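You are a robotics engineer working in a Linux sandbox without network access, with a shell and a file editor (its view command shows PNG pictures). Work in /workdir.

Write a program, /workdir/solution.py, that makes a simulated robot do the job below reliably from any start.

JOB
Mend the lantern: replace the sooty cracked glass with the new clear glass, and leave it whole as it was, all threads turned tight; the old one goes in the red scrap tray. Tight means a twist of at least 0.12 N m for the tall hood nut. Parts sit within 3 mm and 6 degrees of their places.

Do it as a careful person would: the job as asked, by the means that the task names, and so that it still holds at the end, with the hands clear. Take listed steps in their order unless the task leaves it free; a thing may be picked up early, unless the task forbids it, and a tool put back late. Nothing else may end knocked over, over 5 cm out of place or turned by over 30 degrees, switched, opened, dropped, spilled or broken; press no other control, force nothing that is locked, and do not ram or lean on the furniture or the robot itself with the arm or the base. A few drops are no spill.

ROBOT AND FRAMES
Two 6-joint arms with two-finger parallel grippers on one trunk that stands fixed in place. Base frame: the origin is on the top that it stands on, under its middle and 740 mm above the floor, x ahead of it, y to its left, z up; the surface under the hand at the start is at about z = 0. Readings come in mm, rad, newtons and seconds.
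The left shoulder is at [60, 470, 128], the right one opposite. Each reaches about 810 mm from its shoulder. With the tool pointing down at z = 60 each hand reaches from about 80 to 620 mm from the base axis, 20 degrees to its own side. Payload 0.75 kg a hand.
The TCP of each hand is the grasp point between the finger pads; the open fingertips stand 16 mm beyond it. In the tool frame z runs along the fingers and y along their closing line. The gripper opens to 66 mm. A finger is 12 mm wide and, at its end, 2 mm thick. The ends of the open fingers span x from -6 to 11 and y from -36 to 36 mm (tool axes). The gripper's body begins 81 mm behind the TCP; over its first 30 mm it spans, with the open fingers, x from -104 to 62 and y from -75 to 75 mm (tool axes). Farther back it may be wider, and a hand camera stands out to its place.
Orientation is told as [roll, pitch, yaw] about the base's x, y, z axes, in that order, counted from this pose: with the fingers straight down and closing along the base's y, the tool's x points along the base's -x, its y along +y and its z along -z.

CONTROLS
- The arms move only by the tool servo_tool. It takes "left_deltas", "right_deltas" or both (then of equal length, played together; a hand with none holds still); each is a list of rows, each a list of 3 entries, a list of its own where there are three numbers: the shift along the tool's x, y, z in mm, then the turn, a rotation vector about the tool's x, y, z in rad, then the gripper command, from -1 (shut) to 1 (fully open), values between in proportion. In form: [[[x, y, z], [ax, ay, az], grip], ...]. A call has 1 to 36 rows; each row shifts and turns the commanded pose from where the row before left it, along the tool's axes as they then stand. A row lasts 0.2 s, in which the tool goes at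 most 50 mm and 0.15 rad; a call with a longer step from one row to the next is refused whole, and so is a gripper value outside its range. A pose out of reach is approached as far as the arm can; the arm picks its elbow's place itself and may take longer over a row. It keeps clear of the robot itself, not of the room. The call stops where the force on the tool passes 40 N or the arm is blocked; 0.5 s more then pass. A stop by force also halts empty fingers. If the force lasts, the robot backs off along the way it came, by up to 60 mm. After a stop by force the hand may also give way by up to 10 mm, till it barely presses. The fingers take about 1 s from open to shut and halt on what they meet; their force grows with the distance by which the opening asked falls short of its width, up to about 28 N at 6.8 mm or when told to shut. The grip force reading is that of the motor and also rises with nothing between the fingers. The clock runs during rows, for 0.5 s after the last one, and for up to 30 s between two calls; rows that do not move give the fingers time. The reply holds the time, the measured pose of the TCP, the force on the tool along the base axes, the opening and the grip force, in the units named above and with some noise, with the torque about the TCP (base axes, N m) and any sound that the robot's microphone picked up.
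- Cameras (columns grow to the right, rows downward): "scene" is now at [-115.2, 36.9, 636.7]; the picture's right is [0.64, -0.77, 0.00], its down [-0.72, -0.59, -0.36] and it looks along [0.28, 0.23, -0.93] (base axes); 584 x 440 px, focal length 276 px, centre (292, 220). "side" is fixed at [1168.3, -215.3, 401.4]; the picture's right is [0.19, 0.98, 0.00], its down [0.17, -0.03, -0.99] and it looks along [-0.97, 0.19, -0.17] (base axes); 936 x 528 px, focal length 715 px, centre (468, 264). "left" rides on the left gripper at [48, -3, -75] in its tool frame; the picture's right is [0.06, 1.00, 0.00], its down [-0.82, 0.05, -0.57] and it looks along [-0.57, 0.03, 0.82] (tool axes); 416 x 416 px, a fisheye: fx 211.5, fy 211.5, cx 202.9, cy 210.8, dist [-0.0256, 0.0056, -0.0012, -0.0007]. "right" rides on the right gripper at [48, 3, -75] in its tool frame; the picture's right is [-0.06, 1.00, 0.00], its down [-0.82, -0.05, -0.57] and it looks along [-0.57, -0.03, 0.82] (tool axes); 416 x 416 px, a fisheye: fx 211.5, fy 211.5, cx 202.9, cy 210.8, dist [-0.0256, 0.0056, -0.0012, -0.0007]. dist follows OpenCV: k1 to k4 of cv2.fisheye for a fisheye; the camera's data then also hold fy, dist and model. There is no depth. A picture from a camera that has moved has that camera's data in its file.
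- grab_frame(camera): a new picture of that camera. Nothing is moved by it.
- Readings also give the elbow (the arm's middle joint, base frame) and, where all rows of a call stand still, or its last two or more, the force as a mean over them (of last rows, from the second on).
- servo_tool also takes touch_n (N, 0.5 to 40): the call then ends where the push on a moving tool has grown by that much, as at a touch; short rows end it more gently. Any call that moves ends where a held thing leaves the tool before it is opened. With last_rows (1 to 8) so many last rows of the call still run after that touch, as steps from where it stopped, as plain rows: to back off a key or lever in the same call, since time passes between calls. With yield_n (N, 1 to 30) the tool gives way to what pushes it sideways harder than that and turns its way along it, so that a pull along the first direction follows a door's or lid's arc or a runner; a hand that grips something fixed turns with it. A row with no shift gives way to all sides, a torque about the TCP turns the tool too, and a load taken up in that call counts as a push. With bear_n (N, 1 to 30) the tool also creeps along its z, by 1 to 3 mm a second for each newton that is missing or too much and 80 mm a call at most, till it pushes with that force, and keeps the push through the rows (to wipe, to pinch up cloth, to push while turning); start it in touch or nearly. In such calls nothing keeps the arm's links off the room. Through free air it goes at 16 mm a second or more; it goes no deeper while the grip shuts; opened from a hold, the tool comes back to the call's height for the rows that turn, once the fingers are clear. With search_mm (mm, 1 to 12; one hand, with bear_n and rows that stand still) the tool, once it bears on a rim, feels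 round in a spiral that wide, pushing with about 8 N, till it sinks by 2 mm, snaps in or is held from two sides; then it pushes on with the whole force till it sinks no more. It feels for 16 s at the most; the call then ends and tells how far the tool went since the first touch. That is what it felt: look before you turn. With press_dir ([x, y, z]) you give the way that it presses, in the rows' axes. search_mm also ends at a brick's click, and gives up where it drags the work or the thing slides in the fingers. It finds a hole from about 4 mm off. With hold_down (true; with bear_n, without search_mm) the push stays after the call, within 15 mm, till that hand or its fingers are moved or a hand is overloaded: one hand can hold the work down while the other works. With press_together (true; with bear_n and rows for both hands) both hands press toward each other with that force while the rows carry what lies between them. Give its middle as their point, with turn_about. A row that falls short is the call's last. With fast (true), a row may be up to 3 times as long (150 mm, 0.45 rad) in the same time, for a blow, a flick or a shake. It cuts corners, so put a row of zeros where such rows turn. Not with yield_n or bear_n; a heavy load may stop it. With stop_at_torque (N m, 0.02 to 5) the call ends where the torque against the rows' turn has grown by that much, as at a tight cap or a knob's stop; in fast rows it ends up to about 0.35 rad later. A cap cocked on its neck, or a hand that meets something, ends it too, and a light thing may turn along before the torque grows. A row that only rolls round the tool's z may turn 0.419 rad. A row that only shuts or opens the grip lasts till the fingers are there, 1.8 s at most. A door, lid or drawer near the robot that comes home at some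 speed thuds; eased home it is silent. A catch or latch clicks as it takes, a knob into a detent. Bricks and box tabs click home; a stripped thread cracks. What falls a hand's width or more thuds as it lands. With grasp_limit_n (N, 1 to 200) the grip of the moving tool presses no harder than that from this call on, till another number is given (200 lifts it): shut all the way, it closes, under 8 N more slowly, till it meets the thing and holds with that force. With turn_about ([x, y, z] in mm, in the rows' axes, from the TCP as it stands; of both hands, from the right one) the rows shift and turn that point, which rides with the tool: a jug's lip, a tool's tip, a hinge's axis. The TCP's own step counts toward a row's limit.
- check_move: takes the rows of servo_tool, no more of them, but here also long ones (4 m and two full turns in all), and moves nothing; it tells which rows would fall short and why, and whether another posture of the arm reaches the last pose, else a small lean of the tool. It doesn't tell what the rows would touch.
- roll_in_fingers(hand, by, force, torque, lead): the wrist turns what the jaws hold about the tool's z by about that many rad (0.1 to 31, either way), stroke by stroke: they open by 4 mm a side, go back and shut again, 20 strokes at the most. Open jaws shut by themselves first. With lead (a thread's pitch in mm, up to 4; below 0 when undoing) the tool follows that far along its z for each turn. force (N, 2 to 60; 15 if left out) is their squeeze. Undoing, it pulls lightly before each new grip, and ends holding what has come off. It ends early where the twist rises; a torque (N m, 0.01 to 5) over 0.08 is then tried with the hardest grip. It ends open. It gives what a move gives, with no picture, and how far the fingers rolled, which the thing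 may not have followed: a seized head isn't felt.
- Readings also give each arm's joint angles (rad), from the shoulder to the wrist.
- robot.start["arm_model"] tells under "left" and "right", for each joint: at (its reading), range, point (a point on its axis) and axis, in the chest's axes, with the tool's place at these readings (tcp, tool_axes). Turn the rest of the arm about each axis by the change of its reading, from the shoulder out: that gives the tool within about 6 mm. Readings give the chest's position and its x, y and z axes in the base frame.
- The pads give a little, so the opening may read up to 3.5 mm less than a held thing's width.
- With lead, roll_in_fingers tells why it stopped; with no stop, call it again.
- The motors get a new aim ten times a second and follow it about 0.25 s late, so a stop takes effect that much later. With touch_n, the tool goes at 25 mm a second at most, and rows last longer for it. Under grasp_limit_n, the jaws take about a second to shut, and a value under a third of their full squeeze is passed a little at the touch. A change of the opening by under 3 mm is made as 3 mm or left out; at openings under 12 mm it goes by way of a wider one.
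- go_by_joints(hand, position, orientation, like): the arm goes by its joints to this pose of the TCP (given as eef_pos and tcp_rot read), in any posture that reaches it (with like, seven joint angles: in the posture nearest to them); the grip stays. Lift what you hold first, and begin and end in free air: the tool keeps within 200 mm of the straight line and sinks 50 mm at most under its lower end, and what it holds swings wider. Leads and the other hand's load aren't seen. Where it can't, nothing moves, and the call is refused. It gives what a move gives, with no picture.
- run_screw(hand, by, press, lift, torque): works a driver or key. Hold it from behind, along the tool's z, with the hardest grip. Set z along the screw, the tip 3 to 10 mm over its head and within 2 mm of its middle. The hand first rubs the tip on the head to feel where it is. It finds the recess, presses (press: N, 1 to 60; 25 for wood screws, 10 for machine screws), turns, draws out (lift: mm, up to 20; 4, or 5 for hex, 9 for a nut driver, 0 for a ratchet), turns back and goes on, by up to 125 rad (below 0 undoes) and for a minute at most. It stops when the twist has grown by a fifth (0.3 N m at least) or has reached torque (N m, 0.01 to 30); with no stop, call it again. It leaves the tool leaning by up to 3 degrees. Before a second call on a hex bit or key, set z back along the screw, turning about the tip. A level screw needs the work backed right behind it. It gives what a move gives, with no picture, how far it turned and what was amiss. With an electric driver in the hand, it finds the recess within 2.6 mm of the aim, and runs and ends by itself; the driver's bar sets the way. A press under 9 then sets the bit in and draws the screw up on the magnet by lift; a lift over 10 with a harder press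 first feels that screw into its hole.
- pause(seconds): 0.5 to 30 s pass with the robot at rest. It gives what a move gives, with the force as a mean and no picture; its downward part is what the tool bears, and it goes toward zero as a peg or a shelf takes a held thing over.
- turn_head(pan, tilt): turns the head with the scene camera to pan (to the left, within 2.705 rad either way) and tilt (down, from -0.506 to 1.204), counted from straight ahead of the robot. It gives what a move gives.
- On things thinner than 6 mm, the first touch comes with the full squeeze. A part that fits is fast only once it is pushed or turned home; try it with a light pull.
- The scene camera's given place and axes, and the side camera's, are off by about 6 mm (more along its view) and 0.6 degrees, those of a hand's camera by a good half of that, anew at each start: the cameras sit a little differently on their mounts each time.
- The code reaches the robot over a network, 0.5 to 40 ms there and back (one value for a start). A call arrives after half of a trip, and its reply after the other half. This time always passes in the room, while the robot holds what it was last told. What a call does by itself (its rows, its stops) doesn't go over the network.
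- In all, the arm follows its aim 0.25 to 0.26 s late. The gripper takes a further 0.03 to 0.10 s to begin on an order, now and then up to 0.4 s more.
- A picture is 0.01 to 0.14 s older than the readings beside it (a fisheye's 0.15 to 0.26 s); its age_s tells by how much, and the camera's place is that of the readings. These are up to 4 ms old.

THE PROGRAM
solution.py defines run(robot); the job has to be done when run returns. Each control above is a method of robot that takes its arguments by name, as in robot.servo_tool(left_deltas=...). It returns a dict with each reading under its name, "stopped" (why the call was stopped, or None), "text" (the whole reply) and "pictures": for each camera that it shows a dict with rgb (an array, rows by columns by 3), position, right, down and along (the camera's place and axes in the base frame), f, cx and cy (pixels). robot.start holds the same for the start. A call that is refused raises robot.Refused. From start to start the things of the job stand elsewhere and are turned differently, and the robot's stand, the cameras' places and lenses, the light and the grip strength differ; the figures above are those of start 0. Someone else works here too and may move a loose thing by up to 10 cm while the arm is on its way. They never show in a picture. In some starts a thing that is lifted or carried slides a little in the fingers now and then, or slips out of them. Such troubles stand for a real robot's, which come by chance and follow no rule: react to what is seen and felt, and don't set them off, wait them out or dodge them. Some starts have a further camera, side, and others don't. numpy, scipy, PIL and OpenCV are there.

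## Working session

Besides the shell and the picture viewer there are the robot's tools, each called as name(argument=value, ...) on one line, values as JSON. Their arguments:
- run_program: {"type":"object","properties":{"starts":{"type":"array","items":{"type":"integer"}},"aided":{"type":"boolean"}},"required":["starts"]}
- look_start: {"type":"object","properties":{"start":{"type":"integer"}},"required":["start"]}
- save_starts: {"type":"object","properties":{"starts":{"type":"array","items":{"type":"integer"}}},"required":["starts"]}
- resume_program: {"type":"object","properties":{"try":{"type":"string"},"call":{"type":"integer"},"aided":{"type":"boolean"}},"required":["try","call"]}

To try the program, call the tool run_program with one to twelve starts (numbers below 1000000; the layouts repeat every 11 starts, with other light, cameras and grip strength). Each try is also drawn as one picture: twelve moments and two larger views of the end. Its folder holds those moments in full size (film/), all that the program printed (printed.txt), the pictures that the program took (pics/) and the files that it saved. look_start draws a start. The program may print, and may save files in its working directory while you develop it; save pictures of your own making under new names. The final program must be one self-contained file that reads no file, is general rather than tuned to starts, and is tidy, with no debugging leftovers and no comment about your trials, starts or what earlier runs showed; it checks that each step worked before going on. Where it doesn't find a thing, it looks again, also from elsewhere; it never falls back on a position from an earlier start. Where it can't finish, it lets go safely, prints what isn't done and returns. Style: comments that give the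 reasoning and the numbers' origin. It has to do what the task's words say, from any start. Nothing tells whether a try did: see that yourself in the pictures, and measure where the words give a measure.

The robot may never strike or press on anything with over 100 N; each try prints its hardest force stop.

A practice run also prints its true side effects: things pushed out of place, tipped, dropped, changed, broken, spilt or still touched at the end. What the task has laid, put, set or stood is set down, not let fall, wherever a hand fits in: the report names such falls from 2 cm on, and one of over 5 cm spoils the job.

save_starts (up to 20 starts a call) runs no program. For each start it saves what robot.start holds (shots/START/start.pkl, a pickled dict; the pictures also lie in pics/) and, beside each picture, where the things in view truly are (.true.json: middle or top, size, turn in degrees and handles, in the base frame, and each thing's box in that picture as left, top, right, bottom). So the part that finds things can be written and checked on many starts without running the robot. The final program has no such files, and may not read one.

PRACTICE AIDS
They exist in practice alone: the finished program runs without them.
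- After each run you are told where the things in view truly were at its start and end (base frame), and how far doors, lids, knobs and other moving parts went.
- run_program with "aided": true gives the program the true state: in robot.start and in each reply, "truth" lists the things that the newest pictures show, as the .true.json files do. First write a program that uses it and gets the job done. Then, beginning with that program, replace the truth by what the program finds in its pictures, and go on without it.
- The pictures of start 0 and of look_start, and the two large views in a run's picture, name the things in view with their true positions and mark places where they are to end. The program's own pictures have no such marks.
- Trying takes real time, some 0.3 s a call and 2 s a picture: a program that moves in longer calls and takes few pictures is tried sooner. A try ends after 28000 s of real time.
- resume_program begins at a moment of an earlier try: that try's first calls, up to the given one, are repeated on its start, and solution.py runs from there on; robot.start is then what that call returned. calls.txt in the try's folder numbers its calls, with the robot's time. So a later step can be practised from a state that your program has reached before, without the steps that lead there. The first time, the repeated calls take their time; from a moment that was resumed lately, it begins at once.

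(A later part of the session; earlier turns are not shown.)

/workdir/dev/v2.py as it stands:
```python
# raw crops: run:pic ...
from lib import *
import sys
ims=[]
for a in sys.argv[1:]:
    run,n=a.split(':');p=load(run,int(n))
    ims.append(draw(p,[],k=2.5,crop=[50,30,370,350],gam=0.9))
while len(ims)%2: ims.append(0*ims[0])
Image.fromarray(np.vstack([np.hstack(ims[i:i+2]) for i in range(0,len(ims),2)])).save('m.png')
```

```bash
cd /workdir && grep -v "near\|own\|far \|from" runs/025_start64/log.txt | cut -c1-220 | sed 's/^\[[^]]*\]//'
```

```text
 gripped first nut miss 0.60 rise 0.17 w 19.90 T(193,-4,172 y145 t0) T(381,145,30 y-3 t0) T(179,46,149 y107 t0)
 gripped -0.013 roll 152.8 cmd 152.4 w 19.60 24.10 F [  3.4 -10.2  -0.1] p [193.1  -0.  172.2] [(193, -4, 157, 145), (179, 46, 75, 107)]
 tw 0.128 0.086 roll 149.6 cmd 149.0 w 19.60 24.60 F [-1.7  4.3 -2.4] p [191.6   0.7 172.6] [(191, -3, 157, 144), (178, 47, 75, 106)]
 tw 0.148 0.092 roll 146.6 cmd 145.6 w 19.60 24.50 F [ 0.1 -2.4  0.1] p [190.9   0.5 172.4] [(190, -4, 157, 141), (178, 47, 75, 105)]
 tw 0.084 0.079 roll 143.1 cmd 142.1 w 19.60 23.60 F [-0.5 -1.4 -0.3] p [190.2   0.4 172.4] [(189, -3, 157, 138), (178, 47, 75, 105)]
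 tw 0.237 0.116 roll 140.0 cmd 138.7 w 19.60 24.00 F [ 0.8 -5.3 -0.2] p [189.7   0.4 172.3] [(189, -4, 157, 135), (177, 47, 75, 104)]
 tw 0.233 0.151 roll 136.7 cmd 135.2 w 19.60 23.60 F [ 0.5 -5.5  0. ] p [189.5   0.3 172.1] [(189, -4, 157, 132), (177, 47, 75, 104)]
 tw 0.224 0.153 roll 132.9 cmd 131.8 w 19.60 24.30 F [ 0.1 -5.3  0.1] p [189.    0.6 172.2] [(188, -3, 157, 129), (178, 48, 75, 103)]
 tw 0.235 0.158 roll 129.8 cmd 128.4 w 19.60 23.90 F [ 0.3 -4.8 -0.4] p [188.2   0.8 172.4] [(187, -3, 157, 126), (179, 48, 75, 101)]
 tw 0.224 0.160 roll 126.2 cmd 124.9 w 19.60 23.90 F [-1. -1.  0.] p [188.2   0.8 172.4] [(187, -3, 157, 122), (181, 49, 75, 98)]
 tw 0.151 0.148 roll 123.0 cmd 121.5 w 19.60 23.90 F [-1.3  0.5 -0. ] p [188.2   0.8 172.4] [(187, -3, 157, 120), (183, 49, 75, 96)]
 tw 0.201 0.158 roll 119.6 cmd 118.1 w 19.60 23.60 F [-0.9 -1.6  0. ] p [188.    0.4 172.2] [(187, -3, 157, 116), (185, 49, 75, 94)]
 tw 0.207 0.170 roll 115.6 cmd 114.6 w 19.60 24.20 F [-1.3 -0.6 -0. ] p [187.6   0.3 172.3] [(186, -3, 157, 112), (187, 49, 75, 91)]
 tw 0.178 0.143 roll 112.7 cmd 111.2 w 19.60 23.80 F [-0.8 -1.4 -0.1] p [187.7   0.2 172.3] [(187, -3, 157, 109), (190, 49, 75, 88)]
 tw 0.243 0.178 roll 109.4 cmd 107.7 w 19.60 24.10 F [ 0.1 -4.1 -0. ] p [187.7   0.5 172.3] [(187, -3, 157, 106), (192, 49, 75, 86)]
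 tw 0.199 0.159 roll 105.8 cmd 104.3 w 19.60 23.90 F [-1.1 -0.6 -0.3] p [187.7   0.8 172.4] [(187, -3, 157, 103), (195, 49, 75, 83)]
 tw 0.141 0.125 roll 102.1 cmd 100.9 w 19.60 24.10 F [-1.1 -0.6  0.1] p [188.    0.8 172.4] [(187, -3, 157, 99), (198, 48, 75, 79)]
 tw 0.186 0.139 roll 99.1 cmd 97.4 w 19.60 24.30 F [-1.1 -1.   0.2] p [188.2   0.8 172.4] [(187, -2, 157, 96), (200, 48, 75, 77)]
 gripped first nut miss 0.12 rise -0.32 w 20.30 T(187,-3,172 y96 t0) T(381,145,30 y-3 t0) T(200,48,149 y77 t0)
 gripped -0.070 roll 152.8 cmd 152.8 w 19.90 23.70 F [ 0.9 -3.   6.5] p [187.4   0.5 174.2] [(187, -3, 157, 97), (200, 48, 75, 77)]
 tw 0.051 0.032 roll 150.2 cmd 149.3 w 19.60 23.90 F [ 0.1 -0.7  4.5] p [187.3   0.2 174. ] [(187, -3, 157, 97), (200, 48, 75, 77)]
 tw 0.161 0.140 roll 147.0 cmd 145.9 w 19.60 23.40 F [-0.7  1.9  2.2] p [187.4   0.3 173.9] [(187, -3, 157, 97), (200, 48, 75, 77)]
 tw 0.210 0.175 roll 143.8 cmd 142.5 w 19.60 23.20 F [-0.4  0.6  4.1] p [187.4   0.1 173.8] [(187, -3, 157, 96), (200, 48, 75, 77)]
 tw 0.274 0.215 roll 140.4 cmd 139.0 w 19.60 23.40 F [-1.2  4.1  1.9] p [186.9   0.4 173.8] [(187, -2, 157, 94), (200, 48, 75, 76)]
 tw 0.293 0.222 roll 137.0 cmd 135.6 w 19.90 23.90 F [-1.1  1.9  3.3] p [186.6   0.  173.7] [(186, -2, 157, 93), (200, 48, 75, 76)]
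 tw 0.271 0.217 roll 133.8 cmd 132.1 w 19.90 24.90 F [ 1.  -5.4  6.3] p [186.3  -0.2 173.6] [(186, -2, 157, 92), (200, 48, 75, 76)]
 tw 0.250 0.192 roll 130.0 cmd 128.7 w 20.30 24.60 F [-2.1  4.1  1.5] p [185.6   0.1 173.7] [(186, -2, 157, 91), (200, 48, 75, 75)]
 tw 0.244 0.190 roll 127.1 cmd 125.3 w 20.30 25.40 F [ 1.  -5.7  7.8] p [185.2  -0.2 173.6] [(186, -2, 157, 90), (200, 48, 75, 75)]
 tw 0.285 0.178 roll 123.4 cmd 121.8 w 20.60 24.80 F [ 1.6 -7.8  8.3] p [184.8  -0.3 173.3] [(186, -1, 157, 90), (200, 48, 75, 75)]
 tw 0.047 0.053 roll 119.1 cmd 118.4 w 20.30 24.50 F [-1.   0.6  4.3] p [183.7  -0.8 173.3] [(186, -1, 157, 90), (200, 48, 75, 75)]
 tw 0.012 0.012 roll 115.9 cmd 115.0 w 19.90 23.30 F [-0.8 -0.5  5.2] p [183.   -0.9 173.4] [(186, -1, 157, 90), (201, 49, 75, 75)]
 tw 0.026 -0.010 roll 112.0 cmd 111.5 w 19.60 23.00 F [ 0.2 -3.8  5. ] p [182.   -1.2 173.4] [(186, -1, 157, 90), (201, 49, 75, 75)]
 tw 0.044 0.037 roll 108.9 cmd 108.1 w 19.20 21.80 F [-1.6  2.   2.5] p [181.4  -0.8 173.2] [(186, -1, 157, 90), (201, 49, 75, 75)]
 tw 0.144 0.120 roll 106.1 cmd 104.6 w 18.90 21.70 F [-2.3  1.6  2.9] p [180.9  -0.8 173.2] [(186, -1, 157, 90), (201, 49, 75, 75)]
 tw 0.162 0.134 roll 102.7 cmd 101.2 w 18.90 21.80 F [-2.7  2.6  2.1] p [180.5  -1.  173.4] [(186, -1, 157, 90), (201, 49, 75, 75)]
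 tw 0.187 0.134 roll 99.1 cmd 97.8 w 18.90 22.10 F [-1.4 -0.9  4.2] p [180.1  -1.1 173.4] [(186, -1, 157, 89), (201, 49, 75, 75)]
 gripped first nut miss 1.07 rise 0.13 w 21.30 T(186,-1,172 y89 t0) T(381,145,30 y-3 t0) T(201,49,149 y75 t0)
 back -0.160 -0.102 roll -154.2 cmd -154.2 w 21.00 23.90 F [ 0.5 -2.2  0.3] p [187.2   3.6 172.5] [(187, 0, 157, 91), (201, 50, 75, 76)]
 back -0.215 -0.134 roll -152.3 cmd -151.9 w 21.00 24.20 F [  3.5 -11.1   0.8] p [187.8   3.6 172.5] [(188, 0, 157, 92), (202, 50, 75, 77)]
 back -0.166 -0.120 roll -149.6 cmd -149.6 w 21.00 24.60 F [ 0.7 -1.9  0.2] p [187.9   4.  172.6] [(189, 0, 157, 92), (202, 50, 75, 77)]
 back -0.143 -0.097 roll -147.4 cmd -147.3 w 21.00 23.60 F [ 1.7 -5.1  0.3] p [187.8   4.2 172.5] [(189, 0, 157, 92), (202, 50, 75, 77)]
 back -0.136 -0.069 roll -144.9 cmd -145.0 w 21.00 23.30 F [ 1.5 -5.5  0.6] p [187.9   4.3 172.5] [(189, 0, 157, 93), (202, 50, 75, 77)]
 back -0.076 -0.065 roll -142.7 cmd -142.7 w 21.00 23.50 F [ 1.5 -4.4  0.1] p [187.    4.6 172.7] [(189, 0, 157, 93), (202, 50, 75, 77)]
 back -0.070 -0.043 roll -140.4 cmd -140.4 w 20.60 23.50 F [ 0.9 -2.3 -0. ] p [187.    4.4 172.7] [(189, 0, 157, 93), (202, 50, 75, 77)]
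 back -0.034 -0.022 roll -137.8 cmd -138.1 w 20.60 23.40 F [ 0.2 -1.1 -0. ] p [186.6   4.6 172.9] [(189, 0, 157, 93), (202, 50, 75, 77)]
 back -0.028 -0.014 roll -135.3 cmd -135.8 w 20.30 22.60 F [ 0.8 -1.8  0.3] p [186.6   4.3 172.9] [(189, 0, 157, 93), (202, 50, 75, 77)]
 back 0.001 0.033 roll -133.0 cmd -133.5 w 20.30 22.00 F [ 0.2 -0.5 -0. ] p [185.4   4.5 172.9] [(187, 0, 157, 92), (201, 51, 75, 76)]
 back 0.071 0.073 roll -130.4 cmd -131.3 w 19.90 21.40 F [ 1.1 -6.3 -0. ] p [185.6   4.3 173. ] [(187, 0, 157, 92), (201, 51, 75, 76)]
 back -0.050 -0.044 roll -128.8 cmd -129.0 w 19.90 20.90 F [ 1.8 -6.7  0.3] p [185.9   4.2 173. ] [(187, 0, 157, 92), (201, 50, 75, 76)]
```

```bash
cd /workdir && awk '/SLIP/{f=1} f' runs/023_start60/log.txt | cut -c1-190 | grep -v "lantern" | head -50;  awk '/SLIP/{f=1} f' runs/023_start60/log.txt | grep -c "near lantern"; cd dev; python3 v2.py 023_60:101 023_60:111 023_60:112 023_60:114
```

```text
[748 1003s p111] SLIP first nut [256.4   7.7 166.9]
[753 1013s p112]   own first nut 0.17 29 [-0.6  0.3  5.9  0.  -0.   0. ]
[780 1067s p121]   own first nut 0.00 0 [-0.  -0.   2.2  0.  -0.  -0. ]
[783 1071s p122]   own first nut 0.17 29 [-0.  -0.3  1.4 -0.   0.  -0. ]
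[786 1079s p123]   own first nut 0.00 0 [-0.   0.   2.2 -0.  -0.   0. ]
[807 1127s p130] near first nut 0.29 0.42 76 [-1.3 10.6  0.1 -0.  -0.1  0. ] [243.9   4.5  30.1]
[807 1127s p130] far first nut 0.45 0.65 98 1.00 [241.3 -16.5 155.4] [ 0.8 -0.6 -0. ] 
[810 1157s p131] near first nut 0.21 0.42 86 [10.8  6.4 -0.  -0.  -0.   0. ] [256.3   7.8  30. ]
[810 1157s p131] far first nut 0.50 0.77 103 1.00 [265.7 100.3  15.4] [-0.8  0.6  0. ] 
[813 1188s p132] near first nut 0.19 0.42 75 [  4.3 -12.8   0.   -0.    0.    0. ] [261.5 -11.8  30. ]
[813 1188s p132] far first nut 0.75 0.76 55 0.82 [239.6 -16.4 155.2] [ 0.7 -0.7  0.2] 
[813 1188s p132] found first nut [239.6 -16.4 155.2] 
[816 1219s p133] near first nut 0.41 0.32 90 [ 8.3  2.6 -4.5  4.3  8.5 -0.2] [239.9 -12.9 146.2]
[816 1219s p133] far first nut 0.71 0.44 94 0.91 [236.6  68.9  10.4] [0.6 0.7 0.3] 
[817 1246s p133] rescue first nut [236.6  68.9  10.4] [0.6 0.7 0.3] inf -3.14 -0.65 -0.65 
[820 1251s p134] near first nut 0.12 0.15 98 [-4.8 -7.7 -2.6 -7.  -7.2 -0. ] [240.   61.1  14.5]
[820 1251s p134] far first nut 0.46 0.23 100 1.00 [217.6 -46.3  17.6] [-0.7 -0.6  0.2] 
[823 1284s p135] near first nut 0.29 0.32 103 [  7.    8.5   9.6   4.9 -13.4   0.4] [237.5  82.9   5.9]
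[823 1284s p135] far first nut 0.53 0.58 57 0.56 [167.    2.4  15.2] [-0.4  0.9 -0. ] 
[826 1307s p136] near first nut 0.16 0.05 103 [  6.4  -8.1  12.2 -14.2   2.2  -0.1] [251.6  73.7   7.4]
[826 1307s p136] far first nut 0.51 0.41 97 1.00 [257.6  19.1  16. ] [ 0.8 -0.5 -0. ] 
[829 1332s p137] near first nut 0.26 0.30 98 [  4.3   3.8 -11.8  13.3 -19.2  -0.1] [227.   63.5   3.1]
[829 1332s p137] far first nut 0.72 0.36 100 1.00 [219.4  46.1  13.6] [0.7 0.7 0.2] 
[830 1357s p137] rescue first nut [219.4  46.1  13.6] [0.7 0.7 0.2] inf -3.14 -0.65 -0.65 
[833 1360s p138] near first nut 0.26 0.09 76 [  6.4 -12.7   0.2  -4.   -3.1   0. ] [229.6  38.3   7.4]
[833 1360s p138] far first nut 0.54 0.55 99 1.00 [242.2 -13.2 154.6] [ 0.7 -0.7  0.2] 
[836 1391s p139] near first nut 0.18 0.09 103 [  1.  -10.7   8.9   2.    1.8   0. ] [233.2  45.   14.6]
[836 1391s p139] far first nut 0.52 0.68 101 1.00 [215.4  70.2  17.4] [-0.9  0.3  0.2] 
[839 1424s p140] near first nut 0.26 0.27 89 [ 8.4 -9.1 14.   9.2  1.9  0.1] [236.8  50.8   8.5]
[839 1424s p140] far first nut 0.72 0.59 100 1.00 [267.5  38.7  11.3] [ 0.7 -0.7 -0. ] 
[840 1455s p140] rescue first nut [267.5  38.7  11.3] [ 0.7 -0.7 -0. ] inf -3.14 -0.65 -0.65 
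[843 1458s p141] near first nut 0.51 0.32 101 [  4.2 -15.6   2.3  13.9   8.4   0. ] [258.1  26.    7.1]
[843 1458s p141] far first nut 0.76 0.50 102 1.00 [218.8  44.6  18. ] [0.7 0.7 0.2] 
[844 1466s p141] rescue first nut [218.8  44.6  18. ] [0.7 0.7 0.2] inf -3.14 -0.65 -0.65 
[847 1469s p142] near first nut 0.04 0.00 101 [  7.1 -12.2   1.9  -0.2   0.   -0. ] [230.   38.1  12.1]
[847 1469s p142] far first nut 0.61 0.50 100 1.00 [238.4  17.   14.8] [-0.7  0.7 -0. ] 
[850 1491s p143] near first nut 0.66 0.41 80 [-7.6 -9.8 11.  -0.3 -0.2 -0. ] [231.8  44.6  28.2]
[850 1491s p143] far first nut 0.61 0.64 100 1.00 [213.9  43.9  17. ] [-0.8  0.6  0.2] 
[853 1513s p144] near first nut 0.34 0.27 99 [ -1.9   0.1  13.4 -11.9  -8.1   0.3] [227.6  53.9  22.7]
[853 1513s p144] far first nut 0.74 0.68 100 1.00 [268.3  40.2   8.5] [ 0.7 -0.7 -0. ] 
[854 1538s p144] rescue first nut [268.3  40.2   8.5] [ 0.7 -0.7 -0. ] inf -3.14 -0.65 -0.65 
[857 1542s p145] near first nut 0.45 0.32 101 [  5.2 -17.2   4.3  16.3   8.4  -0.1] [259.3  24.9   3.3]
[857 1542s p145] far first nut 0.73 0.41 100 1.00 [216.9  46.1  10.9] [0.7 0.7 0.2] 
[858 1561s p145] rescue first nut [216.9  46.1  10.9] [0.7 0.7 0.2] inf -3.14 -0.65 -0.65 
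[861 1564s p146] near first nut 0.20 0.18 79 [-6.8 -8.4 -5.9  1.   1.6  0. ] [217.6  35.   16.2]
[861 1564s p146] far first nut 0.52 0.50 82 1.00 [242.1 -12.5 149.2] [ 0.7 -0.7  0. ] 
[864 1588s p147] near first nut 0.19 0.23 103 [-5.   3.2  5.8 -0.7 -1.1  0.1] [218.   51.5  17.1]
[864 1588s p147] far first nut 0.56 0.45 101 1.00 [219.2  71.3   8.1] [-1.  0. -0.] 
[867 1609s p148] near first nut 0.16 0.23 100 [-1.2 -7.5 18.2 10.1 -0.7  0.3] [234.7  53.   16. ]
[867 1609s p148] far first nut 0.75 0.77 100 1.00 [266.8  42.3  14.6] [ 0.7 -0.7 -0. ] 
18
```

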